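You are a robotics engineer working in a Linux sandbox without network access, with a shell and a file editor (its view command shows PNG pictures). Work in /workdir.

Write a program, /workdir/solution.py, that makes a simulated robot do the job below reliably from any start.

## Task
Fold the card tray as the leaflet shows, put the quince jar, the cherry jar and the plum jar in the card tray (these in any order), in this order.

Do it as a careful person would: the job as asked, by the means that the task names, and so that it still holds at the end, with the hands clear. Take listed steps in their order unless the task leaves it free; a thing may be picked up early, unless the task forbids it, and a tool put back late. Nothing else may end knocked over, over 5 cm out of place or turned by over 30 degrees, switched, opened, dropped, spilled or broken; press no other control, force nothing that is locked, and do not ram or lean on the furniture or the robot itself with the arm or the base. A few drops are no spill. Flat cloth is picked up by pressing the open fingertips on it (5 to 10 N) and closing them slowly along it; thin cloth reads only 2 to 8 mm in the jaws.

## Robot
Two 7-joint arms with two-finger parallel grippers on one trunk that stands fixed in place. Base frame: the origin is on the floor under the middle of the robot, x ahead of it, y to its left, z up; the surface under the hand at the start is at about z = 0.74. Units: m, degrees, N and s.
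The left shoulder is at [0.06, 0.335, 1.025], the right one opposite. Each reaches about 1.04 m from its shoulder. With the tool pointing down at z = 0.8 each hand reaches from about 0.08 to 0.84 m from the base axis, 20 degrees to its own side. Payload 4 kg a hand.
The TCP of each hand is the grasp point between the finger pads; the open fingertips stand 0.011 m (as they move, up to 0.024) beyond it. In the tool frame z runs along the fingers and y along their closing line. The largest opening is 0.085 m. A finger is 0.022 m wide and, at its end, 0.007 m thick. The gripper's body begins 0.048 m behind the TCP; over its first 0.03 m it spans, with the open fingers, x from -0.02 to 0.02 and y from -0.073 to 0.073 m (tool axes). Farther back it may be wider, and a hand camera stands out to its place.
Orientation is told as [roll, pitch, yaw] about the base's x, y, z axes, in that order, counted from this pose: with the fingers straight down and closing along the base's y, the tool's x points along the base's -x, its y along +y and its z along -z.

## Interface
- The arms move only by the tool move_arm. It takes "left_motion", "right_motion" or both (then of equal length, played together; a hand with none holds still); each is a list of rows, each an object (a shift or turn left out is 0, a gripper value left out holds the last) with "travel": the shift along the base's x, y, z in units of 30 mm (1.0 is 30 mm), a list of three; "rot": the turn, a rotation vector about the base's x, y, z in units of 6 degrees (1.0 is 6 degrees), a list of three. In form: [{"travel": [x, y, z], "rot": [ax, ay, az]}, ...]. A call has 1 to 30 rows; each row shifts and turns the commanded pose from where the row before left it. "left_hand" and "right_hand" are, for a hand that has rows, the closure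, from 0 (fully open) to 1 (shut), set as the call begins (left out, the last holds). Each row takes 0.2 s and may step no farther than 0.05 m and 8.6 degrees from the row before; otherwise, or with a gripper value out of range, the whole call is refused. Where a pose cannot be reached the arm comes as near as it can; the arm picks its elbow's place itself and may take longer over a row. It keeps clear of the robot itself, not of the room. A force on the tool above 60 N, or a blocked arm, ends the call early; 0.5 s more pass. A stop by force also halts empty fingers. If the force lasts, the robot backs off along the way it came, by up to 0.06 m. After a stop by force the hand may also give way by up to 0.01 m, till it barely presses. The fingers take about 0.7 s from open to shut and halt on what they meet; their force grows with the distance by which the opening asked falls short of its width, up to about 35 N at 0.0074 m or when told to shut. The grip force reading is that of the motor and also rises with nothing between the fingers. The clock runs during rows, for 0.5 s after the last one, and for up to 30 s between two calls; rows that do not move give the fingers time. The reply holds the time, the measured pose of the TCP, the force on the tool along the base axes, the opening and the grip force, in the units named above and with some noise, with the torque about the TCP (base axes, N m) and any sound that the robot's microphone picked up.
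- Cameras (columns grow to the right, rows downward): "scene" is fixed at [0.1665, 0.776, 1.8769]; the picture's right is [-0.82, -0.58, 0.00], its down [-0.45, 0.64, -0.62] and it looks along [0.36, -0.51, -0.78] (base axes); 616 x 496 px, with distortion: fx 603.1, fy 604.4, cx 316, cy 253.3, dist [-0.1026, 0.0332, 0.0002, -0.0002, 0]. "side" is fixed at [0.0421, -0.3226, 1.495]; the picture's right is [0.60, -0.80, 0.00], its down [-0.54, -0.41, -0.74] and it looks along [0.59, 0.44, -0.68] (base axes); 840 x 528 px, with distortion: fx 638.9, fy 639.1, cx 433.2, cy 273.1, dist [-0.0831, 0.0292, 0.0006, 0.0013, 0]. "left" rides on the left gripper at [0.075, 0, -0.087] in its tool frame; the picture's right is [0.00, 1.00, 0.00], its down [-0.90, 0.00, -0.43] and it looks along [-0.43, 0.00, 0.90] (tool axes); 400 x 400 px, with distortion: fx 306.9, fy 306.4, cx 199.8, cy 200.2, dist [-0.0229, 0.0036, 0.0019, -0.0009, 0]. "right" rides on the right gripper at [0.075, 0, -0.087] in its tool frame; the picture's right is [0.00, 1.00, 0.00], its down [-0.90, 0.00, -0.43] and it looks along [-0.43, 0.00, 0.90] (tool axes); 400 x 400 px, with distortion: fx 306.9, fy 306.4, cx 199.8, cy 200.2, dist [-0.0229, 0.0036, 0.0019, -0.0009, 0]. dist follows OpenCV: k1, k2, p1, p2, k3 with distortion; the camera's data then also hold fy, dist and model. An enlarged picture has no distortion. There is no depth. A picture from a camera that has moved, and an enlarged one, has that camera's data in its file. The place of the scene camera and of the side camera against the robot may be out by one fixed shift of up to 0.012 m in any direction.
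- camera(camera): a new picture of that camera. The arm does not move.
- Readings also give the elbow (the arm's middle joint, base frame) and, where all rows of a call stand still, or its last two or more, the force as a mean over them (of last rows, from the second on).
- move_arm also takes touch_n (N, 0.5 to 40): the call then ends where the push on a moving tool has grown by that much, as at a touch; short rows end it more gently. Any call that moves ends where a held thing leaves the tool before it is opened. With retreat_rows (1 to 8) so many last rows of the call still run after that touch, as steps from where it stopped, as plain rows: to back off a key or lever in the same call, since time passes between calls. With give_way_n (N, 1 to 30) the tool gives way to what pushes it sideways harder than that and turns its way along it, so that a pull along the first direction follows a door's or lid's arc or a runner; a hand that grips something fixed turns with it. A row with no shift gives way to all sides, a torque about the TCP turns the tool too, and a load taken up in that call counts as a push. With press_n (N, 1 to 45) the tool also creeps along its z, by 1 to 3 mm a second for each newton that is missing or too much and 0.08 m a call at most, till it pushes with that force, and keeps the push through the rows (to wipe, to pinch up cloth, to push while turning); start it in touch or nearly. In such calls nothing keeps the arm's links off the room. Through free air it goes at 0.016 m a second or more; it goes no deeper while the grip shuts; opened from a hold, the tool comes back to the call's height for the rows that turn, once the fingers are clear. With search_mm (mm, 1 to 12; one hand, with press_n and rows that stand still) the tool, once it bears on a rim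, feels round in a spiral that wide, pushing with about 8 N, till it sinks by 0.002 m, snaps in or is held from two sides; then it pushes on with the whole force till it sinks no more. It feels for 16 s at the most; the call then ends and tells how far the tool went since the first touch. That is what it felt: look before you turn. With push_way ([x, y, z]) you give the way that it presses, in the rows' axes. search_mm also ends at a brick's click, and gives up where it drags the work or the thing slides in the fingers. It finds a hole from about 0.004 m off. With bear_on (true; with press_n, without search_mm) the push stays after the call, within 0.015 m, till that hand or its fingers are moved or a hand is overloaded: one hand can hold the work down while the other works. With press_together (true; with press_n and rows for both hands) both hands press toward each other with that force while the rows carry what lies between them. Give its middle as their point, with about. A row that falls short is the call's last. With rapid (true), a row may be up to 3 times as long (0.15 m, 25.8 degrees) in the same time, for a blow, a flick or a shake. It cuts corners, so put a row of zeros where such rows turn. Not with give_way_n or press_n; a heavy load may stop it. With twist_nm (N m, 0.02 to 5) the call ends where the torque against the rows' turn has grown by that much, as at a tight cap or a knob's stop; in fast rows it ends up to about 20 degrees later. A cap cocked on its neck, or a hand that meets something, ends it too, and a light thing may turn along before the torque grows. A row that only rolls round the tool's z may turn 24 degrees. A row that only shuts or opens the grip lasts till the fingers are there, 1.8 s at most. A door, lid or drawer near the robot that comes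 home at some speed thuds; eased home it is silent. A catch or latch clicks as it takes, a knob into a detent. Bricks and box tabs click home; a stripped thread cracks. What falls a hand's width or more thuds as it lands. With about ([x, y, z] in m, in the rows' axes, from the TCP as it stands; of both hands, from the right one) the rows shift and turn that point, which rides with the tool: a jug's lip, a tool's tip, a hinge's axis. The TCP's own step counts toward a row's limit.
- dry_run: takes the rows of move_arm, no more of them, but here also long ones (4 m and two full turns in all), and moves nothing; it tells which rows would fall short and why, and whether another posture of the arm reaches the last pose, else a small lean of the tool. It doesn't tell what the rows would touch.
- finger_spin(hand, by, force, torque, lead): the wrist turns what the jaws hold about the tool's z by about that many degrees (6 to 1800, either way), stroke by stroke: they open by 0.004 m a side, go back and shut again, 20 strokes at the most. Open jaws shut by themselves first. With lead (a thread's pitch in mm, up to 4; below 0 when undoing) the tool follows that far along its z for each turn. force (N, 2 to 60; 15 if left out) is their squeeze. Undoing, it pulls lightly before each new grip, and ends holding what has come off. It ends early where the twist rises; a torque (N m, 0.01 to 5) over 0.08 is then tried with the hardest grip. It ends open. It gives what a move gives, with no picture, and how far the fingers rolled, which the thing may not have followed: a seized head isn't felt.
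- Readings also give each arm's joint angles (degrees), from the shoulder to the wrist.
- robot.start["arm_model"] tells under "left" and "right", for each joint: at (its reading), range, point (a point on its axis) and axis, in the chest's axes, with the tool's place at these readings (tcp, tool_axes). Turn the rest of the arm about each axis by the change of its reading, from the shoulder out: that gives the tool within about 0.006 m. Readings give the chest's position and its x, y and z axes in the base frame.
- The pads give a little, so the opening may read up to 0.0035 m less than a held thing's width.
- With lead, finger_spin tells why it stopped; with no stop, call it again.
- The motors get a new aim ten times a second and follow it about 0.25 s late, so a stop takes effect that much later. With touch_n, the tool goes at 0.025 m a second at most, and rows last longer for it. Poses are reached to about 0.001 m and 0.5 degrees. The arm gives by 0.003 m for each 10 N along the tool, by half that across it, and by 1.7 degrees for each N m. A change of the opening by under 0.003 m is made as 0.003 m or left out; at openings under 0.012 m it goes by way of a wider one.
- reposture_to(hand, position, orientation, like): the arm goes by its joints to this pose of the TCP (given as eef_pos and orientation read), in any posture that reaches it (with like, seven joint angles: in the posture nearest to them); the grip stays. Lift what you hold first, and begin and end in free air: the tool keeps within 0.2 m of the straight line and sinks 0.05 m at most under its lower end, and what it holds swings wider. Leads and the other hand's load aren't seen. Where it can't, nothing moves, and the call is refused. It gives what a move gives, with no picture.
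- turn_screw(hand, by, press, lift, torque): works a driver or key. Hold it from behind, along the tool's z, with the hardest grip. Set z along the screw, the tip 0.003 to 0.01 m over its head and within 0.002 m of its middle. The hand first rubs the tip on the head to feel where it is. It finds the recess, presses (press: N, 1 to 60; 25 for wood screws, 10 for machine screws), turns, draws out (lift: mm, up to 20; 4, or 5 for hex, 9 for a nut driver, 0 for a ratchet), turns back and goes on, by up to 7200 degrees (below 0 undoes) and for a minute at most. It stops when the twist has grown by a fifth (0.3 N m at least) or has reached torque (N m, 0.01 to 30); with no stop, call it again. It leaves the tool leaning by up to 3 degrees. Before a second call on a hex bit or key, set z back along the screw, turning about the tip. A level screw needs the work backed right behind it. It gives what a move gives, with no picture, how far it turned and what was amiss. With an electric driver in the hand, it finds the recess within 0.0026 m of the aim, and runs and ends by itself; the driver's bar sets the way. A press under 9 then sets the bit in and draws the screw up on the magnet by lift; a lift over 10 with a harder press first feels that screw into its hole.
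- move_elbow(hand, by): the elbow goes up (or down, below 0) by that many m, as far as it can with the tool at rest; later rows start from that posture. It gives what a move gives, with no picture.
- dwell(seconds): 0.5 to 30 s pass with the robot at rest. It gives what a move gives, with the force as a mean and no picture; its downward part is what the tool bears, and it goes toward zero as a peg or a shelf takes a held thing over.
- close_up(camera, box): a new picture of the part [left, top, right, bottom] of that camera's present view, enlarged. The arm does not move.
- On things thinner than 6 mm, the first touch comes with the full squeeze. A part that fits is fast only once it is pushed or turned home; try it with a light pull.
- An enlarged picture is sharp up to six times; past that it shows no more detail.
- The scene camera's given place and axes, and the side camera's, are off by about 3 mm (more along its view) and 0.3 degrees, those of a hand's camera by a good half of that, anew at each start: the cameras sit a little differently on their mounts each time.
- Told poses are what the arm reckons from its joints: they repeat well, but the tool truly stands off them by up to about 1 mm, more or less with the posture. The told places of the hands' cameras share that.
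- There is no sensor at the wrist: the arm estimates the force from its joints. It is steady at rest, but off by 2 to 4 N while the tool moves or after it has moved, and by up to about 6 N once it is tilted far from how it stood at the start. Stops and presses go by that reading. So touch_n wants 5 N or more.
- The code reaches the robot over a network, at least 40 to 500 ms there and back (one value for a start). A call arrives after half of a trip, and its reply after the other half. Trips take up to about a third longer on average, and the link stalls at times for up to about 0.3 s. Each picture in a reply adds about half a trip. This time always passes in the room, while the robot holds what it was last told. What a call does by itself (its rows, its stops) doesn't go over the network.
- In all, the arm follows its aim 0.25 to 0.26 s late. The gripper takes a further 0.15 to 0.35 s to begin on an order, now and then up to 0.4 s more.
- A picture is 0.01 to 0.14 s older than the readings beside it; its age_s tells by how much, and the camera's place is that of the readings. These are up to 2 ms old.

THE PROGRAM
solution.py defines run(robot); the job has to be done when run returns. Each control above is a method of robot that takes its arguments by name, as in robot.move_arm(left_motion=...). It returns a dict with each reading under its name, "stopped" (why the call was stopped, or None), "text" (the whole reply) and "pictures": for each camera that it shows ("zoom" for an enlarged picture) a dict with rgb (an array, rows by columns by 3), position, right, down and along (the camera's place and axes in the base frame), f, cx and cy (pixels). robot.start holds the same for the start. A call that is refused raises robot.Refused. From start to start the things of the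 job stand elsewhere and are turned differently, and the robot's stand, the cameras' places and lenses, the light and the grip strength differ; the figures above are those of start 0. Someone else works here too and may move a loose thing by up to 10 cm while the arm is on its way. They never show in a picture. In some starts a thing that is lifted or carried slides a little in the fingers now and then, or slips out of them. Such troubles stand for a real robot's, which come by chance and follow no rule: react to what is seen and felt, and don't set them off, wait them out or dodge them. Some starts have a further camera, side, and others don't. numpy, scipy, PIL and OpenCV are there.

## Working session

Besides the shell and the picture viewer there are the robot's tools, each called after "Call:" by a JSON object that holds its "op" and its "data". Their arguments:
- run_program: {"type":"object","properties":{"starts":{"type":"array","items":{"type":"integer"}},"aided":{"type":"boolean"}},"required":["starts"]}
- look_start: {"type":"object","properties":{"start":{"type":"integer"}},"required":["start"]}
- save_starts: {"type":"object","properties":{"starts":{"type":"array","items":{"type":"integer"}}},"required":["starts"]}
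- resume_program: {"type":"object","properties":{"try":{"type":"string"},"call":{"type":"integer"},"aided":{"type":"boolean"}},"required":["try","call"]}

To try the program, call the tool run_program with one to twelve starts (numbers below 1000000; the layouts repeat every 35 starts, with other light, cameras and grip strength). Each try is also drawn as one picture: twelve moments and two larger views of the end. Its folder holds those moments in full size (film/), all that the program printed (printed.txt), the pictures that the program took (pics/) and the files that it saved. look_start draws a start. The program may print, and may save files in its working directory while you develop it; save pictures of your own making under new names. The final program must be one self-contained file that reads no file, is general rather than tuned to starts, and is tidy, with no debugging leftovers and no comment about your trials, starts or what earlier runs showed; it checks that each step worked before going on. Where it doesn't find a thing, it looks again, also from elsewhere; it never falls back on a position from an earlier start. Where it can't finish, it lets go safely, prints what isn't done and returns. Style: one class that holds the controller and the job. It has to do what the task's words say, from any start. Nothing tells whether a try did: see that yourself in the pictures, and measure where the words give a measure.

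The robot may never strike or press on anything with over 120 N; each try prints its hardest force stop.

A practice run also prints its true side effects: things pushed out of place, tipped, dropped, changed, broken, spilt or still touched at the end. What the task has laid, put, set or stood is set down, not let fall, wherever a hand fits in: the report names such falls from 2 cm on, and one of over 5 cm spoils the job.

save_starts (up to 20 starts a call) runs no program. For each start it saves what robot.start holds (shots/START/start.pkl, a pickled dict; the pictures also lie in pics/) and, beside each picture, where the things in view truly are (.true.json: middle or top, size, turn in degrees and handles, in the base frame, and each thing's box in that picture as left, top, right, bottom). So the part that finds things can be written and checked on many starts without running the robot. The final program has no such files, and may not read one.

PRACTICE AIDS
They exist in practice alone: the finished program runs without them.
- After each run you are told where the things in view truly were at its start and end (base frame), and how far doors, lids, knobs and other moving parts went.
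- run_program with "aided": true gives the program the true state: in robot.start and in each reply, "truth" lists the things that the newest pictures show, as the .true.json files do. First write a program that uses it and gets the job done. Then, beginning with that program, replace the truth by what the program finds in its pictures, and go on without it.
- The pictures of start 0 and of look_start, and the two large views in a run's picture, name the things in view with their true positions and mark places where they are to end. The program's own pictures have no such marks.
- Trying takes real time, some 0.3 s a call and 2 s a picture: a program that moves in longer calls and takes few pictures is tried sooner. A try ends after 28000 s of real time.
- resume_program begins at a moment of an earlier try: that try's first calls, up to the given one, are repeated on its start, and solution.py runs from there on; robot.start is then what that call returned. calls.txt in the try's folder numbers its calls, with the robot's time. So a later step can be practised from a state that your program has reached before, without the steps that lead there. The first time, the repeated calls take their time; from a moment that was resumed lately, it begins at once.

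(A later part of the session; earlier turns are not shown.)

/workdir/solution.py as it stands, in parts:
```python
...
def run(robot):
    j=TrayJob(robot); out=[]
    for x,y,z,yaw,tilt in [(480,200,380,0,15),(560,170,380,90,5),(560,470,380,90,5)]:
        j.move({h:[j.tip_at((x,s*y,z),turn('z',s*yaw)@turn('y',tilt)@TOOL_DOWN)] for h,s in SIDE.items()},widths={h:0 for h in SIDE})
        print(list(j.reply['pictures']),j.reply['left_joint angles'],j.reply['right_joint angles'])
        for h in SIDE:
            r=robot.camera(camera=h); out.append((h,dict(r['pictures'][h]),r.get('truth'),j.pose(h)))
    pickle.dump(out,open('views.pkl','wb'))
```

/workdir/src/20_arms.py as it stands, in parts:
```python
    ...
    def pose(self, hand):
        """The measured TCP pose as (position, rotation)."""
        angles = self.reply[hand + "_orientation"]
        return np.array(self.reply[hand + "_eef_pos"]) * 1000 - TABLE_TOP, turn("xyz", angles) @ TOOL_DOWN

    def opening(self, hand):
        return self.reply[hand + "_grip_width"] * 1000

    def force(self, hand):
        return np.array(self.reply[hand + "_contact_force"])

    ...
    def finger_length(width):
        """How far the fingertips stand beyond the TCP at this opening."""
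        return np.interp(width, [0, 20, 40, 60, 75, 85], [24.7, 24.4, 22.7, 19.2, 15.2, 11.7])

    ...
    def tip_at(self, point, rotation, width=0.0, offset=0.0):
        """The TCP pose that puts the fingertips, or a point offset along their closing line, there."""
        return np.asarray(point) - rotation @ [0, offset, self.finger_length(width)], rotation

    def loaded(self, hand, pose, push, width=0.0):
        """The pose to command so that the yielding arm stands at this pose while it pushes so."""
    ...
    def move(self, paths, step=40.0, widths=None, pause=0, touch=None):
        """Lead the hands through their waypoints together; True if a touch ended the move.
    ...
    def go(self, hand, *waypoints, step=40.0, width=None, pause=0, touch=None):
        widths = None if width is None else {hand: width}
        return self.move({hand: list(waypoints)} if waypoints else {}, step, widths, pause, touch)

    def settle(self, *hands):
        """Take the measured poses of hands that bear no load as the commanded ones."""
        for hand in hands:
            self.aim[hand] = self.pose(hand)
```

```bash
cd /workdir; cat > src/00_head.py <<'E'
"""Fold a roll-end card tray from its flat blank and stand three jars in it.

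Lengths are millimetres and angles degrees. Places are given in the base frame's x and y, with
heights counted from the table. The tray's own axes run across it (away from the robot) and
along it; each hand works at the end on its own side. "near" and "far" are -1 and 1 across.

The card springs back, so each crease is bent well past square while the other hand holds the
blank down. A jointed model of the blank, fitted to the hand cameras' pictures, tells where the
blank lies and how far each crease stands.
"""
import re

import cv2
import numpy as np
from scipy import ndimage
from scipy.spatial.transform import Rotation

SIDE = {"left": 1, "right": -1}
OTHER = {"left": "right", "right": "left"}
NEAR, FAR = -1, 1
TABLE_TOP = np.array([0.0, 0.0, 740.0])

TOOL_DOWN = np.diag([-1.0, 1.0, -1.0])
FULL_OPEN = 85.0
WRIST_TO_TIP = 335.0
WRIST_REACH = 712.0
JOINT_STIFFNESS = np.array([1500, 1000, 900, 1600, 400, 400, 1500])
HAND_OUTLINE = np.array([[0, 55, 0], [0, -55, 0], [0, 73, -70], [0, -73, -70], [-53, 25, -110], [-53, -25, -110],
                         [97, 25, -110], [97, -25, -110], [-50, 0, -230], [0, 50, -230], [0, -50, -230]])

CARD = 2.8
WALL_CREASE, WALL_HEIGHT, EAR_CREASE = 66.5, 63.5, 120.0
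OUTER_CREASE, TOP_CREASE, INNER_CREASE, FLAP_END = 123.3, 186.3, 193.1, 254.0
EAR_OUTLINE = [(127.7, 120), (126.3, 155), (112, 181.5), (69.7, 181.5), (69.7, 120)]
WORK_FROM_EDGE, WORK_ASIDE = 125.0, 70.0

JAR_RADIUS, JAR_HEIGHT, LID_RADIUS, GRIP_HEIGHT = 27.0, 72.0, 25.0, 48.0
JAR_PITCH = 70.0
LID_TINTS = {"quince": (-0.37, -0.25), "cherry": (-0.9, 0.42), "plum": (-0.2, 0.95)}

MAP_CELL = 2.0
MAP = np.stack(np.meshgrid(np.arange(200, 1000, MAP_CELL), np.arange(-800, 800, MAP_CELL), indexing="ij"), -1)


def turn(axis, angle):
    return Rotation.from_euler(axis, angle, degrees=True).as_matrix()


def cos_sin(angle):
    return np.cos(np.radians(angle)), np.sin(np.radians(angle))


class TrayJob:
    def __init__(self, robot):
        self.robot = robot
        self.reply = robot.start
        self.aim = {hand: self.pose(hand) for hand in SIDE}
        self.heard = ""
        self.holds = {}
        self.carrying = None
        self.table_colour = {}
        self.panels = self.blank_panels()
        self.state = {name: 0.0 for panel in self.panels for _, _, name in panel["hinges"]}
        self.state.update({name: 0.0 for name in ("x", "y", "yaw")})
        self.state.update({("mount", hand, index): 0.0 for hand in SIDE for index in range(6)})
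        self.jars = {}
        self.loaded_jars = []
        self.table_edge = None
        self.clearance = None
        self.bare = None

E
cat > src/30_vision.py <<'E'
    # ------------------------------------------------------------------ pictures

    def snap(self, hand):
        """A picture of the hand's camera, undistorted, with its colours as log ratios to the table's."""
        picture = self.robot.camera(camera=hand)["pictures"][hand]
        lens = np.array([[picture["f"], 0, picture["cx"]], [0, picture.get("fy", picture["f"]), picture["cy"]], [0, 0, 1]])
        rgb = np.asarray(picture["rgb"], np.float32)
        maps = cv2.initUndistortRectifyMap(lens, np.array(picture.get("dist", np.zeros(5))), None, lens,
                                           rgb.shape[1::-1], cv2.CV_32FC1)
        rgb = cv2.remap(rgb, *maps, cv2.INTER_LINEAR, borderMode=cv2.BORDER_REPLICATE)
        red, green, blue = np.moveaxis(np.log(cv2.GaussianBlur(rgb, (0, 0), 0.7) + 2), -1, 0)
        colour = np.dstack([green - red, blue - green, green])
        wood = (colour[..., 1] < -0.28) & (abs(colour[..., 0] + 0.1) < 0.2) & (green > 3.8)
        if wood.mean() > 0.03:
            self.table_colour[hand] = np.median(colour[wood], axis=0)
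        colour -= self.table_colour.get(hand, [-0.12, -0.43, 5.0])
        greyness = ndimage.uniform_filter(colour[..., 1] - 0.3 * np.maximum(colour[..., 0], 0), 3)
        known = (greyness < 0.2) & (colour[..., 0] > -0.3)
        return {"hand": hand, "lens": lens, "colour": colour,
                "position": np.array(picture["position"]) * 1000 - TABLE_TOP,
                "axes": np.array([picture["right"], picture["down"], picture["along"]]),
                "card": np.clip((colour[..., 0] - 0.12) / 0.3, 0, 1).astype(np.float32),
                "known": ndimage.minimum_filter(known, 3).astype(np.float32)}

    @staticmethod
    def camera(view, state):
        """The camera's place and axes, corrected for how it sits on its mount."""
        mount = np.array([state["mount", view["hand"], index] for index in range(6)])
        axes = Rotation.from_rotvec(mount[3:], degrees=True).as_matrix() @ view["axes"]
        return view["position"] + mount[:3] @ view["axes"], axes

    def project(self, view, points):
        position, axes = self.camera(view, self.state)
        rays = (points - position) @ axes.T @ view["lens"].T
        return rays[..., :2] / np.maximum(rays[..., 2:], 1)

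    def top_view(self, view, image, height=0.0, grid=MAP):
        """An image of this view, redrawn on a level grid of places at that height."""
        pixels = self.project(view, np.dstack([grid, np.full(grid.shape[:2], height)]))
        return cv2.remap(image.astype(np.float32), pixels.astype(np.float32), None, cv2.INTER_LINEAR)

    @staticmethod
    def unhidden(view):
        """Where the hand's own shut fingers leave the picture free."""
        down, right = np.indices(view["card"].shape) / len(view["card"])
        return (down < 0.55) | ((down < 0.73) & (abs(right - 0.5) > 0.16))

    # ------------------------------------------------------------------ the model of the blank

    @staticmethod
    def blank_panels():
        """Each panel's flat outline, its cut edges, and its hinges from the outermost inward."""
        panels = []

        def add(outline, cuts, hinges, mirror):
            rim = np.array(outline, float)
            strips = []
            for index in cuts:
                start, end = rim[index], rim[(index + 1) % len(rim)]
                marks = np.linspace(start, end, int(np.linalg.norm(end - start) / 15) + 2)
                for a, b in zip(marks, marks[1:]):
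                    strips.append([[*a, -1], [*b, -1], [*b, 1], [*a, 1]])
            slab = np.array([[*corner, face] for corner in rim for face in (-1, 1)])
            thickness = [1, 1, CARD / 2]
            panels.append({"slab": slab * thickness, "strips": np.reshape(strips, (-1, 4, 3)) * thickness,
                           "low": rim.min(0), "high": rim.max(0), "hinges": hinges, "mirror": (*mirror, 1, 1)})

        def band(half, start, end, taper=0.0):
            return [(half, start), (half - taper, end), (taper - half, end), (-half, start)]

        add(band(WALL_CREASE, -OUTER_CREASE, OUTER_CREASE), [], [], (1, 1))
        for across in (NEAR, FAR):
            wall, edge = (0, WALL_CREASE, ("wall", across)), WALL_CREASE + WALL_HEIGHT
            add([(edge, -EAR_CREASE), (edge, EAR_CREASE), (WALL_CREASE, EAR_CREASE), (WALL_CREASE, -EAR_CREASE)],
                [0], [wall], (across, 1))
            for hand, side in SIDE.items():
                add(EAR_OUTLINE, range(4), [(1, EAR_CREASE, ("ear", hand, across)), wall], (across, side))
        for hand, side in SIDE.items():
            chain = [(1, INNER_CREASE, ("inner", hand)), (1, TOP_CREASE, ("top", hand)), (1, OUTER_CREASE, ("outer", hand))]
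            add(band(67.5, OUTER_CREASE, TOP_CREASE), [0, 2], chain[2:], (1, side))
            add(band(63.7, TOP_CREASE, INNER_CREASE), [0, 2], chain[1:], (1, side))
            add(band(63.7, INNER_CREASE, FLAP_END, 2.7), [0, 1, 2], chain, (1, side))
        return panels

    def place_panels(self, state):
        """For each panel the matrix that takes its flat coordinates to the table's."""
        floor = np.eye(4)
        floor[:3, :3], floor[:3, 3] = turn("z", state["yaw"]), (state["x"], state["y"], CARD / 2)
        matrices = []
        for panel in self.panels:
            matrix = np.eye(4)
            for axis, crease, name in panel["hinges"]:
                c, s = cos_sin(state[name])
                hinge = np.eye(4)
                hinge[axis, [axis, 2, 3]], hinge[2, [axis, 2, 3]] = (c, -s, crease * (1 - c)), (s, c, -crease * s)
                matrix = hinge @ matrix
            matrices.append(floor * panel["mirror"] @ matrix)
        return matrices

    def visible_strips(self, view, state):
        """For each panel, which pieces of its brown cut edges this view sees."""
        matrices = self.place_panels(state)
        inverses = np.linalg.inv(matrices)
        eyes = inverses @ np.r_[self.camera(view, state)[0], 1]
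        low, high = (np.array([panel[key] for panel in self.panels])[:, None] for key in ("low", "high"))
        shown = []
        for index, panel in enumerate(self.panels):
            middles, run = panel["strips"].mean(1), panel["strips"][:, 1] - panel["strips"][:, 0]
            facing = np.cross(eyes[index, :3] - middles, run)[:, 2] > 0
            points = np.c_[middles, np.ones(len(middles))] @ np.swapaxes(inverses @ matrices[index], 1, 2)
            sight = eyes[:, None] - points
            share = -points[..., 2:3] / (sight[..., 2:3] + 1e-9)
            hits = points[..., :2] + share * sight[..., :2]
            hidden = ((hits > low) & (hits < high) & (share > 0.003) & (share < 1)).all(-1)
            shown.append(facing & ~np.delete(hidden, index, 0).any(0))
        return shown

    def draw(self, view, state, shown, shrink):
        """How much of each pixel of the shrunk picture the card's green faces would cover."""
        position, axes = self.camera(view, state)
        size = np.array(view["card"].shape) // shrink
        canvas = np.zeros(size * 3, np.uint8)
        strips = []
        for panel, matrix, seen in zip(self.panels, self.place_panels(state), shown):
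            points = np.vstack([panel["slab"], panel["strips"][seen].reshape(-1, 3)])
            rays = (points @ matrix[:3, :3].T + matrix[:3, 3] - position) @ axes.T @ view["lens"].T
            pixels = (rays[:, :2] / np.maximum(rays[:, 2:], 20) + 0.5) * 3 / shrink - 0.5
            pixels = np.round(pixels * 16).astype(np.int32)
            cv2.fillConvexPoly(canvas, cv2.convexHull(pixels[:len(panel["slab"])]), 255, shift=4)
            strips.extend(pixels[len(panel["slab"]):].reshape(-1, 4, 2))
        for strip in strips:
            cv2.fillConvexPoly(canvas, strip, 0, shift=4)
        return cv2.resize(canvas, size[::-1], interpolation=cv2.INTER_AREA).astype(np.float32) / 255

    def mismatch(self, views, state, shrink, shown=None):
        """The blurred differences between model and pictures, as one vector."""
        parts = []
        for index, view in enumerate(views):
            if shrink not in view:
                view[shrink] = [cv2.resize(image, None, fx=1 / shrink, fy=1 / shrink, interpolation=cv2.INTER_AREA)
                                for image in (view["known"], view["known"] * view["card"])]
            known, card = view[shrink]
            drawn = self.draw(view, state, shown[index] if shown else self.visible_strips(view, state), shrink)
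            parts.append(cv2.GaussianBlur(drawn * known - card, (0, 0), 1.3)[::2, ::2].ravel() * 2.5)
        return np.concatenate(parts)

    def scan(self, views, name, values, shrink=2):
        """Set one number of the state to the best of these values; without evidence it stays."""
        values = np.r_[self.state[name], values]
        costs = np.array([np.sum(self.mismatch(views, {**self.state, name: value}, shrink) ** 2) for value in values])
        self.state[name] = values[np.argmin(costs + 0.2 * abs(values - values[0]))]

    def refine(self, views, spreads, shrinks=(4, 2, 1)):
        """Fit the named numbers of the state to the pictures, each held by its expected spread."""
        names = list(spreads)
        units = np.array([0.25 if name == "yaw" or (name[0] == "mount" and name[2] > 2) else 1.2 for name in names])
        weights = 1 / np.array([spreads[name] for name in names], float) ** 2
        expected = np.array([self.state[name] for name in names])
        values = expected.copy()

        def state_at(numbers):
            return {**self.state, **dict(zip(names, numbers))}

        for shrink in shrinks:
            steps = units * shrink
            for _ in range(8):
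                shown = [self.visible_strips(view, state_at(values)) for view in views]
                error = self.mismatch(views, state_at(values), shrink, shown)
                slopes = np.array([self.mismatch(views, state_at(values + change), shrink, shown) - error
                                   for change in np.diag(steps)]) / steps[:, None]
                change = -np.linalg.solve(slopes @ slopes.T + np.diag(weights), slopes @ error + weights * (values - expected))
                trials = [values + change * share for share in (0, 0.5, 1, 2, 4)]
                costs = [np.sum(self.mismatch(views, state_at(trial), shrink, shown) ** 2)
                         + weights @ (trial - expected) ** 2 for trial in trials]
                values, last = trials[np.argmin(costs)], values
                if np.max(abs(values - last) / steps) < 0.25:
                    break
        self.state = state_at(values)

    def agreement(self, views):
        """The share of the model's visible area that the pictures show as card."""
        covered = found = 0.0
        for view in views:
            drawn = self.draw(view, self.state, self.visible_strips(view, self.state), 1)
            core = ndimage.minimum_filter(drawn, 5) * view["known"]
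            covered, found = covered + core.sum(), found + (core * view["card"]).sum()
        return found / max(covered, 3000)

    def locate_blank(self, views):
        """Search the whole table for the blank, in the shape that it is known to have."""
        evidence = sum(self.top_view(view, (2 * view["card"] - 1) * view["known"]) for view in views)
        evidence = np.clip(evidence, -1, 1)[::3, ::3]
        best = -np.inf
        for yaw in range(-60, 61, 3):
            outline = np.zeros((101, 101), np.float32)
            for panel, matrix in zip(self.panels, self.place_panels({**self.state, "x": 0, "y": 0, "yaw": yaw})):
                corners = (panel["slab"] @ matrix[:3, :3].T + matrix[:3, 3])[:, 1::-1] / (3 * MAP_CELL) + 50
                cv2.fillConvexPoly(outline, cv2.convexHull(np.round(corners).astype(np.int32)), 1)
            score = cv2.filter2D(evidence, -1, outline, borderType=cv2.BORDER_CONSTANT)
            if score.max() > best:
                best = score.max()
                x, y = MAP[::3, ::3][np.unravel_index(score.argmax(), score.shape)]
                found = {"x": x, "y": y, "yaw": float(yaw)}
        self.state.update(found)

    def fit_tray(self, views, changed=None):
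        """Update the tray's place and creases; changed maps the creases just worked to their ranges."""
        changed = changed or {}
        spreads = {"x": 20, "y": 20, "yaw": 5}
        spreads.update({name: 3 for name, angle in self.state.items()
                        if name[0] in ("wall", "ear", "outer", "top", "inner") and abs(angle) > 5})
        spreads.update({name: 12 for name in changed})
        before = dict(self.state)
        for lost in (False, True):
            if lost:
                self.state = before
                self.locate_blank(views)
            for name, (low, high) in [*changed.items()] * 2:
                self.refine(views, {"x": 20, "y": 20, "yaw": 5}, (4,))
                self.scan(views, name, np.arange(low, high + 1, 4.0))
            self.refine(views, spreads)
            if self.agreement(views) > 0.96:
                return True
        self.state = before
        return False

    # ------------------------------------------------------------------ jars and table

    def spot_jar(self, name, views):
        """Where the round lid of this jar shows best, at the height of a standing jar."""
        reach = int(LID_RADIUS * 1.4 / MAP_CELL)
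        radius = np.hypot(*np.mgrid[-reach:reach + 1, -reach:reach + 1]) * MAP_CELL
        disc = np.clip((LID_RADIUS - radius) / MAP_CELL + 0.5, 0, 1)
        ring = np.clip((LID_RADIUS * 1.35 - radius) / MAP_CELL, 0, 1) - disc
        kernel = (disc / disc.sum() - 0.6 * ring / ring.sum()).astype(np.float32)
        sightings = []
        for view in views:
            tinted = self.tinted(name, view)
            if tinted.sum() < 200:
                continue
            brightness = view["colour"][..., 2]
            lid = tinted * np.clip((brightness - np.percentile(brightness[tinted], 75)) / 0.15 + 2, 0, 1)
            score = cv2.GaussianBlur(cv2.filter2D(self.top_view(view, lid, JAR_HEIGHT), -1, kernel), (0, 0), 1)
            if score.max() > 0.7:
                peak = np.maximum(score - (score.max() - 0.06), 0)
                sightings.append((score.max(), np.tensordot(peak, MAP, 2) / peak.sum()))
        return max(sightings, key=lambda sighting: sighting[0])[1] if sightings else None

    @staticmethod
    def tinted(name, view):
        """The pixels that have this jar's colour."""
        green, blue = view["colour"][..., 0], view["colour"][..., 1]
        tests = {"quince": (green < -0.2) & (blue < 0.1), "cherry": (green < -0.45) & (blue >= 0.1) & (blue < 0.7),
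                 "plum": (green < 0.02) & (blue > 0.65)}
        return ndimage.binary_opening(tests[name], np.ones((5, 5)))

    def note_jars(self, views):
        for name in LID_TINTS:
            place = self.spot_jar(name, views)
            if place is not None:
                self.jars[name] = place

    def map_table(self, views):
        """Find the table's front edge, its bare top, and how far each place is from tall things."""
        bare, seen = np.zeros((2, *MAP.shape[:2]), bool)
        for view in views:
            wood = (abs(view["colour"][..., 0]) < 0.14) & (view["colour"][..., 1] < 0.15)
            bare |= self.top_view(view, ndimage.median_filter(wood, 3)) > 0.5
            seen |= self.top_view(view, self.unhidden(view)) > 0.99
        bare = ndimage.binary_opening(bare, np.ones((5, 5)))
        fronts = np.argmax(bare, axis=0)
        watched = bare.any(0) & seen[np.maximum(fronts - 4, 0), np.arange(len(fronts))]
        if watched.sum() < 50:
            return False
        self.table_edge = MAP[int(np.percentile(fronts[watched], 25)), 0, 0]
        loose = self.on_blank(MAP, self.frame(), 15)
        for place in self.jars.values():
            loose |= np.linalg.norm(MAP - place, axis=-1) < 2 * JAR_RADIUS
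        self.bare = bare | loose
        tall = seen & ~self.bare & (MAP[..., 0] > self.table_edge + 10)
        tall = ndimage.binary_opening(tall, np.ones((15, 15)))
        self.clearance = ndimage.distance_transform_edt(~tall) * MAP_CELL
        return True

    def room_at(self, places):
        """The distance from these places to the nearest tall thing or side of the table."""
        cells = np.clip(np.round((places[..., :2] - MAP[0, 0]) / MAP_CELL), 0, np.array(MAP.shape[:2]) - 1).astype(int)
        return self.clearance[cells[..., 0], cells[..., 1]]

    def frame(self):
        return np.array([self.state["x"], self.state["y"], self.state["yaw"]])

    @staticmethod
    def in_frame(places, frame):
        """Places as distances (across, along) from the middle of a tray that lies so."""
        return (places - frame[:2]) @ turn("z", frame[2])[:2, :2]

    def on_blank(self, places, frame, margin):
        across, along = np.moveaxis(abs(self.in_frame(places, frame)) - margin, -1, 0)
        return ((across < WALL_CREASE + WALL_HEIGHT) & (along < TOP_CREASE)) | ((across < 68) & (along < FLAP_END))

    def upright(self, hand, x, y, height, yaw=0.0):
        """The shut hand pointing down at a place of the base frame, turned to its roomy side."""
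        return self.tip_at((x, y, height), turn("z", SIDE[hand] * yaw) @ TOOL_DOWN)

    def survey(self):
        """Look the table over from above until its edge, the blank and all jars are found."""
        rounds = [[(390, 170, 0), (590, 170, 90), (590, 410, 90)],
                  [(620, 300, 20), (600, 110, 0), (440, 450, 60)],
                  [(450, 280, 30), (470, 170, 90), (640, 520, 70)]]
        views, self.jars = [], {}
        self.rise(*SIDE)
        for stations in rounds:
            for x, y, yaw in stations:
                self.move({hand: [self.upright(hand, x, side * y, 320, yaw)] for hand, side in SIDE.items()},
                          widths=dict.fromkeys(SIDE, 0))
                views += [self.snap(hand) for hand in SIDE]
            self.note_jars(views)
            if self.fit_tray(views) and len(self.jars) == len(LID_TINTS) and self.map_table(views):
                return
        raise RuntimeError("the table's edge, the blank or a jar is not to be found")

    def calibrate(self):
        """Learn how the cameras sit on their mounts from views of the flat blank at two turns."""
        views = []
        for across, along, height, yaw in ((-90, 150, 270, 0), (0, 170, 200, 90), (-60, 150, 170, 20)):
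            self.move({hand: [self.tool(hand, across, along, height, yaw=yaw)] for hand in SIDE},
                      widths=dict.fromkeys(SIDE, 0))
            views += [self.snap(hand) for hand in SIDE]
        if not self.fit_tray(views):
            raise RuntimeError("the blank is not where it was seen")
        spreads = {("mount", hand, index): 2.0 if index < 3 else 0.2 for hand in SIDE for index in range(6)}
        self.refine(views, {"x": 20, "y": 20, "yaw": 5, **spreads}, (2, 1))

    def look(self, hand, changed=None):
        """Fit the tray to views of this hand's end of it, with further views if they don't match."""
        views = []
        self.rise(hand)
        for stations in (((0, 140, 220, 90), (-70, 180, 270, 0)), ((-30, 250, 310, 45), (-130, 140, 310, 0))):
            for across, along, height, yaw in stations:
                self.go(hand, self.tool(hand, across, along, height, yaw=yaw), width=0)
                views.append(self.snap(hand))
            if self.fit_tray(views, changed):
                self.note_jars(views)
                self.settle(hand)
                return
        raise RuntimeError("the tray is not where it was, or not in the shape it should have")

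E
cat > src/40_fold.py <<'E'
    # ------------------------------------------------------------------ working on the tray

    def tool(self, hand, across, along, height, lean=0.0, yaw=0.0, width=0.0, offset=0.0):
        """The pose with the fingertips at this place of the tray; the wrist leans to the hand's end."""
        side, axes = SIDE[hand], turn("z", self.state["yaw"])
        point = axes @ [across, side * along, height] + [self.state["x"], self.state["y"], 0]
        return self.tip_at(point, axes @ turn("x", -side * lean) @ turn("z", side * yaw) @ TOOL_DOWN, width, side * offset)

    def pushing(self, hand, pose, across=0.0, along=0.0, down=0.0, width=0.0):
        """The command for pushing from this pose with a force given in the tray's axes."""
        return self.loaded(hand, pose, turn("z", self.state["yaw"]) @ [across, SIDE[hand] * along, -down], width)

    def rise(self, *hands, height=150.0):
        """Let go of any hold slowly and lift these hands straight up, clear of tray and jars."""
        for hand in hands:
            if hand in self.holds:
                position, rotation = self.holds.pop(hand)
                self.go(hand, (position, rotation), (position + [0, 0, 25], rotation), step=5)
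            position, rotation = self.aim[hand]
            missing = height - (position + rotation[:, 2] * self.finger_length(0))[2]
            if missing > 1:
                self.go(hand, (position + [0, 0, missing], rotation), step=30)

    def stand_by(self, hand):
        self.rise(hand)
        self.go(hand, self.tool(hand, -40, 220, 170), width=0)

    def hold(self, hand, across, along, lean, height=CARD, force=35.0):
        """Pin the card to the table with the shut fingers."""
        def spot(above):
            return self.tool(hand, across, along, height + above + 7 * cos_sin(lean)[1], lean)

        self.rise(hand)
        self.go(hand, spot(140 - height), spot(90 - height), width=0)
        self.settle(hand)
        if self.go(hand, spot(8), step=8, touch=10):
            raise RuntimeError("something is in the way of the hand that is to hold the card")
        self.holds[hand] = spot(0)
        self.go(hand, spot(0), self.pushing(hand, spot(0), down=force), step=5, pause=1)
        if self.force(hand)[2] < force / 2:
            raise RuntimeError("the hand that is to hold the card has not met it")

    def hold_floor(self, hand):
        """Hold the tray by its floor, so that the other hand can work at its own end."""
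        if hand not in self.holds:
            self.stand_by(OTHER[hand])
            self.hold(hand, 0, 35, 10)

    def work_frame(self):
        """Where the blank is folded: square to the table's edge, and within reach of both hands."""
        return np.array([self.table_edge + WORK_FROM_EDGE, WORK_ASIDE, 0.0])

    def slide_blank(self):
        """Press on both ends of the flat blank and slide it to where it is folded."""
        start, goal = self.frame(), self.work_frame()

        def grips(share, height, down=0.0):
            x, y, yaw = start + (goal - start) * share
            poses = {hand: self.upright(hand, *(turn("z", yaw) @ [0, side * 165, 0] + [x, y, height]), yaw=20)
                     for hand, side in SIDE.items()}
            return {hand: self.loaded(hand, pose, (0, 0, -down)) for hand, pose in poses.items()}

        def follow(stations, **options):
            return self.move({hand: [station[hand] for station in stations] for hand in SIDE}, **options)

        follow([grips(0, 150), grips(0, 90)], widths=dict.fromkeys(SIDE, 0))
        self.settle(*SIDE)
        if follow([grips(0, 12)], step=8, touch=10):
            raise RuntimeError("something lies on the blank")
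        follow([grips(0, CARD, 8)], step=4, pause=1)
        count = int(max(np.linalg.norm((goal - start)[:2]) / 6, abs(start[2]) / 2, 2))
        follow([grips(share, CARD, 8) for share in np.linspace(0, 1, count)], step=10, pause=1)
        follow([grips(1, 15)], step=5)
        self.state.update(zip(("x", "y", "yaw"), goal))
        self.rise(*SIDE)

    def break_wall_crease(self, hand, wall):
        """Give a flat long wall its first bend: pin it, and lever the rest of the blank up by its edge."""
        helper, side = OTHER[hand], -wall
        self.stand_by(hand)
        self.hold(helper, wall * 100, 25, 30)
        self.look(hand)
        c, s = cos_sin(max(self.state["wall", side], 0))
        run, lift = 2 * WALL_CREASE + WALL_HEIGHT * c, WALL_HEIGHT * s
        radius, rest = np.hypot(run, lift), np.degrees(np.arctan2(lift, run))
        flat = lift < 6
        squeeze = 12 if flat else 7

        def finger(distance, height):
            return self.tool(hand, side * (distance - WALL_CREASE + 11), 20, height)

        def arc(angle, force=squeeze, down=0.0, gap=0.0):
            c, s = cos_sin(angle + rest)
            raising = 2.2 * min(1, angle / 15)
            pose = finger((radius - 0.5 + gap) * c, radius * s - max(0, lift - 6))
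            return self.pushing(hand, pose, wall * (force * c + raising * s), 0, force * s - raising * c + down)

        self.go(hand, finger(run + 7, 130), finger(run + 7, 10))
        if flat:
            self.go(hand, self.pushing(hand, finger(run + 4, 0), down=3), step=4)
        brace = self.pushing(helper, self.holds[helper], side * squeeze * 0.4, 0, 35)
        self.move({hand: [arc(0, down=3 * flat)], helper: [brace]}, step=4, pause=1)
        self.go(hand, *map(arc, np.r_[np.linspace(0, 15, 11), np.linspace(17, 48, 14), np.linspace(48, 20, 15)]), step=10)
        self.move({hand: [arc(20, 0, gap=15)], helper: [self.pushing(helper, self.holds[helper], down=20)]}, step=5)
        self.go(hand, finger(run + 20, 130))
        self.rise(helper)
        self.stand_by(helper)
        self.state["wall", wall] = 20.0
        self.look(hand, {("wall", wall): (0, 50), ("wall", side): (0, 60)})

    def raise_wall(self, hand, wall):
        """Push a long wall up and far over, so that it springs back to about upright."""
        rest, most = self.state["wall", wall], 133

        def finger(distance, height):
            return self.tool(hand, wall * (WALL_CREASE + distance + 11), 20, height)

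        def push(angle, share=1.0):
            c, s = cos_sin(angle)
            if angle < 90:
                pose = finger(WALL_HEIGHT * c + 1.5 * s, max(4, WALL_HEIGHT * s - 13))
                return self.pushing(hand, pose, -wall * share * 390 / (WALL_HEIGHT * s + 20 * c))
            return self.pushing(hand, finger(50 * c + 1.5 * s, 1.5 + 50 * s), -wall * 7 * s * share, 0, -7 * c * share)

        c, s = cos_sin(rest)
        outside = WALL_HEIGHT * c + 10
        self.go(hand, finger(outside, 130), finger(outside, max(4, WALL_HEIGHT * s - 13)))
        self.go(hand, *map(push, np.arange(rest, most + 1, (most - rest) / 20)), step=8, pause=16)
        self.go(hand, *(push(angle, (angle - 85) / (most - 85)) for angle in np.linspace(most, 85, 9)),
                finger(14, 52), finger(28, 52), step=6)
        self.go(hand, finger(32, 130))
        self.state["wall", wall] = 73.0

    def fold_ear(self, hand, wall):
        """Sweep an ear round with the side of the shut fingers, far past square."""
        def sweep(angle, height=35.0, gap=0.0):
            c, s = cos_sin(angle)
            across = WALL_CREASE - 44 * s + (1.5 + gap) * c + 11 * np.clip(4 * c, -1, 1)
            along = EAR_CREASE + 44 * c + (1.5 + gap) * s + 12.5 * np.clip(4 * s, -1, 1)
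            return self.tool(hand, wall * across, along, height)

        rest = max(self.state["ear", hand, wall] - 10, 0)
        gap = 12 + 30 * cos_sin(min(self.state["wall", wall], 90))[0]
        self.go(hand, sweep(rest, 130, gap), sweep(rest, gap=gap))
        self.go(hand, *map(sweep, np.linspace(rest, 142, 18)), step=10, pause=18)
        self.go(hand, *map(sweep, np.linspace(142, 80, 10)), sweep(75, gap=5), sweep(65, gap=12), step=6)
        self.go(hand, sweep(65, 130, 12))
        self.state["ear", hand, wall] = 74.0

    def curl_flap(self, hand):
        """Bend the flat end flap's last panel up by its tab, so that a finger fits under it."""
        def finger(along, height):
            return self.tool(hand, 34, along + 7, height)

        def arc(angle, force=12.0, down=0.0, gap=0.0):
            c, s = cos_sin(angle)
            raising = 2.2 * min(1, angle / 30)
            pose = finger(190 + (66.5 + gap) * c, (66.5 + gap) * s)
            return self.pushing(hand, pose, 0, -force * c - raising * s, force * s - raising * c + down)

        self.go(hand, finger(268, 130), finger(265, 10))
        self.go(hand, self.pushing(hand, finger(261, 0), down=3), arc(0, down=3), step=4, pause=2)
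        self.go(hand, *map(arc, np.linspace(0, 60, 15)), step=7, pause=10)
        self.go(hand, arc(60, 3), arc(40, 0, gap=3), arc(30, 0, gap=20), step=8)
        self.state["inner", hand] = 25.0
        self.look(hand, {("inner", hand): (0, 60)})

    def finger_edge(self, hand, along, height, lean=0.0):
        """The pose with the inner edge of the shut fingertips at this place over the tray's axis."""
        return self.tool(hand, 0, along, height, lean, offset=-7)

    def behind_flap(self, hand, angle, radius=None, lean=None, gap=0.0):
        """The pose with the fingertips behind the end flap, at this bearing from its root."""
        radius = np.interp(angle, [5, 45, 110], [111, 105, 102]) if radius is None else radius
        lean = np.interp(angle, [40, 110], [35, 5]) if lean is None else lean
        c, s = cos_sin(angle)
        return self.finger_edge(hand, OUTER_CREASE + radius * c + gap, CARD / 2 + radius * s, lean)

    def get_behind_flap(self, hand):
        """Come in low from outside, under the flap's curled end; returns the bearing reached."""
        bearing = max(self.state["outer", hand] - 15, 5)
        along = OUTER_CREASE + 111 * cos_sin(bearing)[0] + 26
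        height = CARD / 2 + 111 * cos_sin(bearing)[1]
        self.go(hand, self.finger_edge(hand, along + 5, 150, 20), self.finger_edge(hand, along + 5, height + 25, 35))
        self.go(hand, self.finger_edge(hand, along, height, 35), self.behind_flap(hand, bearing), step=7)
        return bearing

    def raise_flap(self, hand):
        """Swing the end flap up against the ears; it springs back to about half way."""
        bearing = self.get_behind_flap(hand)
        self.go(hand, *(self.behind_flap(hand, angle) for angle in np.linspace(bearing, 116, 20)), step=12, pause=15)
        self.go(hand, *(self.behind_flap(hand, angle) for angle in np.linspace(116, 60, 11)),
                self.behind_flap(hand, 55, gap=25), step=12)
        self.state["outer", hand] = 48.0
        self.look(hand, {("outer", hand): (0, 80), ("inner", hand): (0, 60)})

    def draw_walls_in(self, hand):
        """Press on both ears at this end and draw them together, which stands the long walls upright."""
        def on_ears(along, height, width=FULL_OPEN):
            return self.tool(hand, 0, along, height, yaw=90, width=width)

        self.rise(hand, height=170)
        self.go(hand, on_ears(100, 170), on_ears(100, 90), width=FULL_OPEN)
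        self.settle(hand)
        self.go(hand, on_ears(131, 82), step=15)
        self.go(hand, self.pushing(hand, on_ears(131, 67), down=8, width=FULL_OPEN),
                self.pushing(hand, on_ears(121, 67), along=-2, down=10, width=FULL_OPEN), step=4)
        for width in (72, 60, 50):
            pose = on_ears(121, np.interp(width, [48, FULL_OPEN], [59, 67]), width)
            self.go(hand, self.pushing(hand, pose, down=12, width=width), width=width, pause=2)
        self.go(hand, self.pushing(hand, on_ears(121, 59, 50), down=24, width=50), step=3)
        self.holds[hand] = on_ears(121, 62, 50)

    def leave_ears(self, hand):
        position, rotation = self.holds.pop(hand)
        self.go(hand, (position, rotation), (position + [0, 0, 12], rotation), step=4)
        self.go(hand, self.tool(hand, 0, 95, 90, yaw=90), self.tool(hand, 0, 95, 170, yaw=90), step=20)

    def break_top_crease(self, hand):
        """Stand the flap up against the ears and bend its narrow top strip over them."""
        bearing = self.get_behind_flap(hand)
        self.go(hand, *(self.behind_flap(hand, angle) for angle in np.linspace(bearing, 90, 11)), step=15)
        self.go(hand, self.behind_flap(hand, 88, 92, 10), self.behind_flap(hand, 86, 80, 5),
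                self.behind_flap(hand, 93, 80, 0), step=6, pause=1)
        for angle in np.linspace(15, 62, 5):
            (c, s), force = cos_sin(angle), min(8, angle / 4)
            pose = self.finger_edge(hand, 122.2 - 17.5 * s, 64.4 + 17.5 * c)
            self.go(hand, self.pushing(hand, pose, 0, -force * c, force * s), step=3)
        for along, height, inward, down in ((109, 70, 5, 12), (108, 68, 4, 15), (108, 66.5, 3, 18), (108, 65.8, 1, 24)):
            pose = self.pushing(hand, self.finger_edge(hand, along, height), 0, -inward, down)
            self.go(hand, pose, step=3, pause=15 * (down > 20))
        self.go(hand, *(self.finger_edge(hand, *place) for place in ((108, 68), (112, 74), (135, 78), (175, 75), (190, 110))),
                step=6)
        self.state.update({("outer", hand): 50.0, ("top", hand): 55.0, ("inner", hand): 27.0})
        self.look(hand, {("outer", hand): (20, 80), ("inner", hand): (0, 80)})

    def roll_end(self, hand):
        """Take the flap between the fingers and pinch it shut low down, so that its tabs reach their slots."""
        def outer_pad(along, height, lean=0.0, width=54.0):
            return self.tool(hand, 0, along, height, lean, width=width, offset=width / 2)

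        self.go(hand, outer_pad(205, 150, 30), outer_pad(205, 95, 30), width=54, pause=2)
        self.go(hand, *(outer_pad(*place) for place in ((182, 68, 30), (168, 48, 30), (152, 51, 30), (138, 53, 30), (125, 54, 30),
                                                        (124, 51, 20), (124, 48, 10), (124, 45, 0))), step=8)
        for width, height in ((51, 30), (45, 22), (38, 15), (30, 10), (24, 9), (19, 9), (15, 9), (11, 9), (8, 9)):
            lean = -4 * (width < 35)
            self.go(hand, outer_pad(125 - 38 * cos_sin(lean)[1], height, lean, width), width=width, step=3, pause=2)
        shut = self.opening(hand) < 14
        for width in (14, 26, 50):
            self.go(hand, outer_pad(127 + 0.2 * width, 9, 0, width), width=width, pause=2)
        self.go(hand, outer_pad(140, 60, 0, 50), outer_pad(150, 150, 0, 50), step=15)
        if shut:
            self.state.update({(part, hand): 90.0 for part in ("outer", "top", "inner")})
            self.state.update({("ear", hand, wall): 90.0 for wall in (NEAR, FAR)})
            self.state.update({("wall", wall): 88.0 for wall in (NEAR, FAR)})
        return shut

    def press_end(self, hand):
        """Press on a rolled end, which drives its tabs home, and keep holding the tray there."""
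        self.hold(hand, 0, 119, 0, height=66, force=28)

E
python3 - <<'E'
s=open('/workdir/src/20_arms.py').read()
open('/workdir/src/20_arms.py','w').write(s)
E
cat > dev/build.sh <<'E'
#!/bin/bash
# build.sh [wrapper.py]  -> solution.py
cd /workdir; cat src/[0-9]*.py > solution.py
[ -n "$1" ] && cat dev/wrap.py dev/$1 >> solution.py
python3 -m py_compile solution.py
E
chmod +x dev/build.sh
```

```text
(no output)
```

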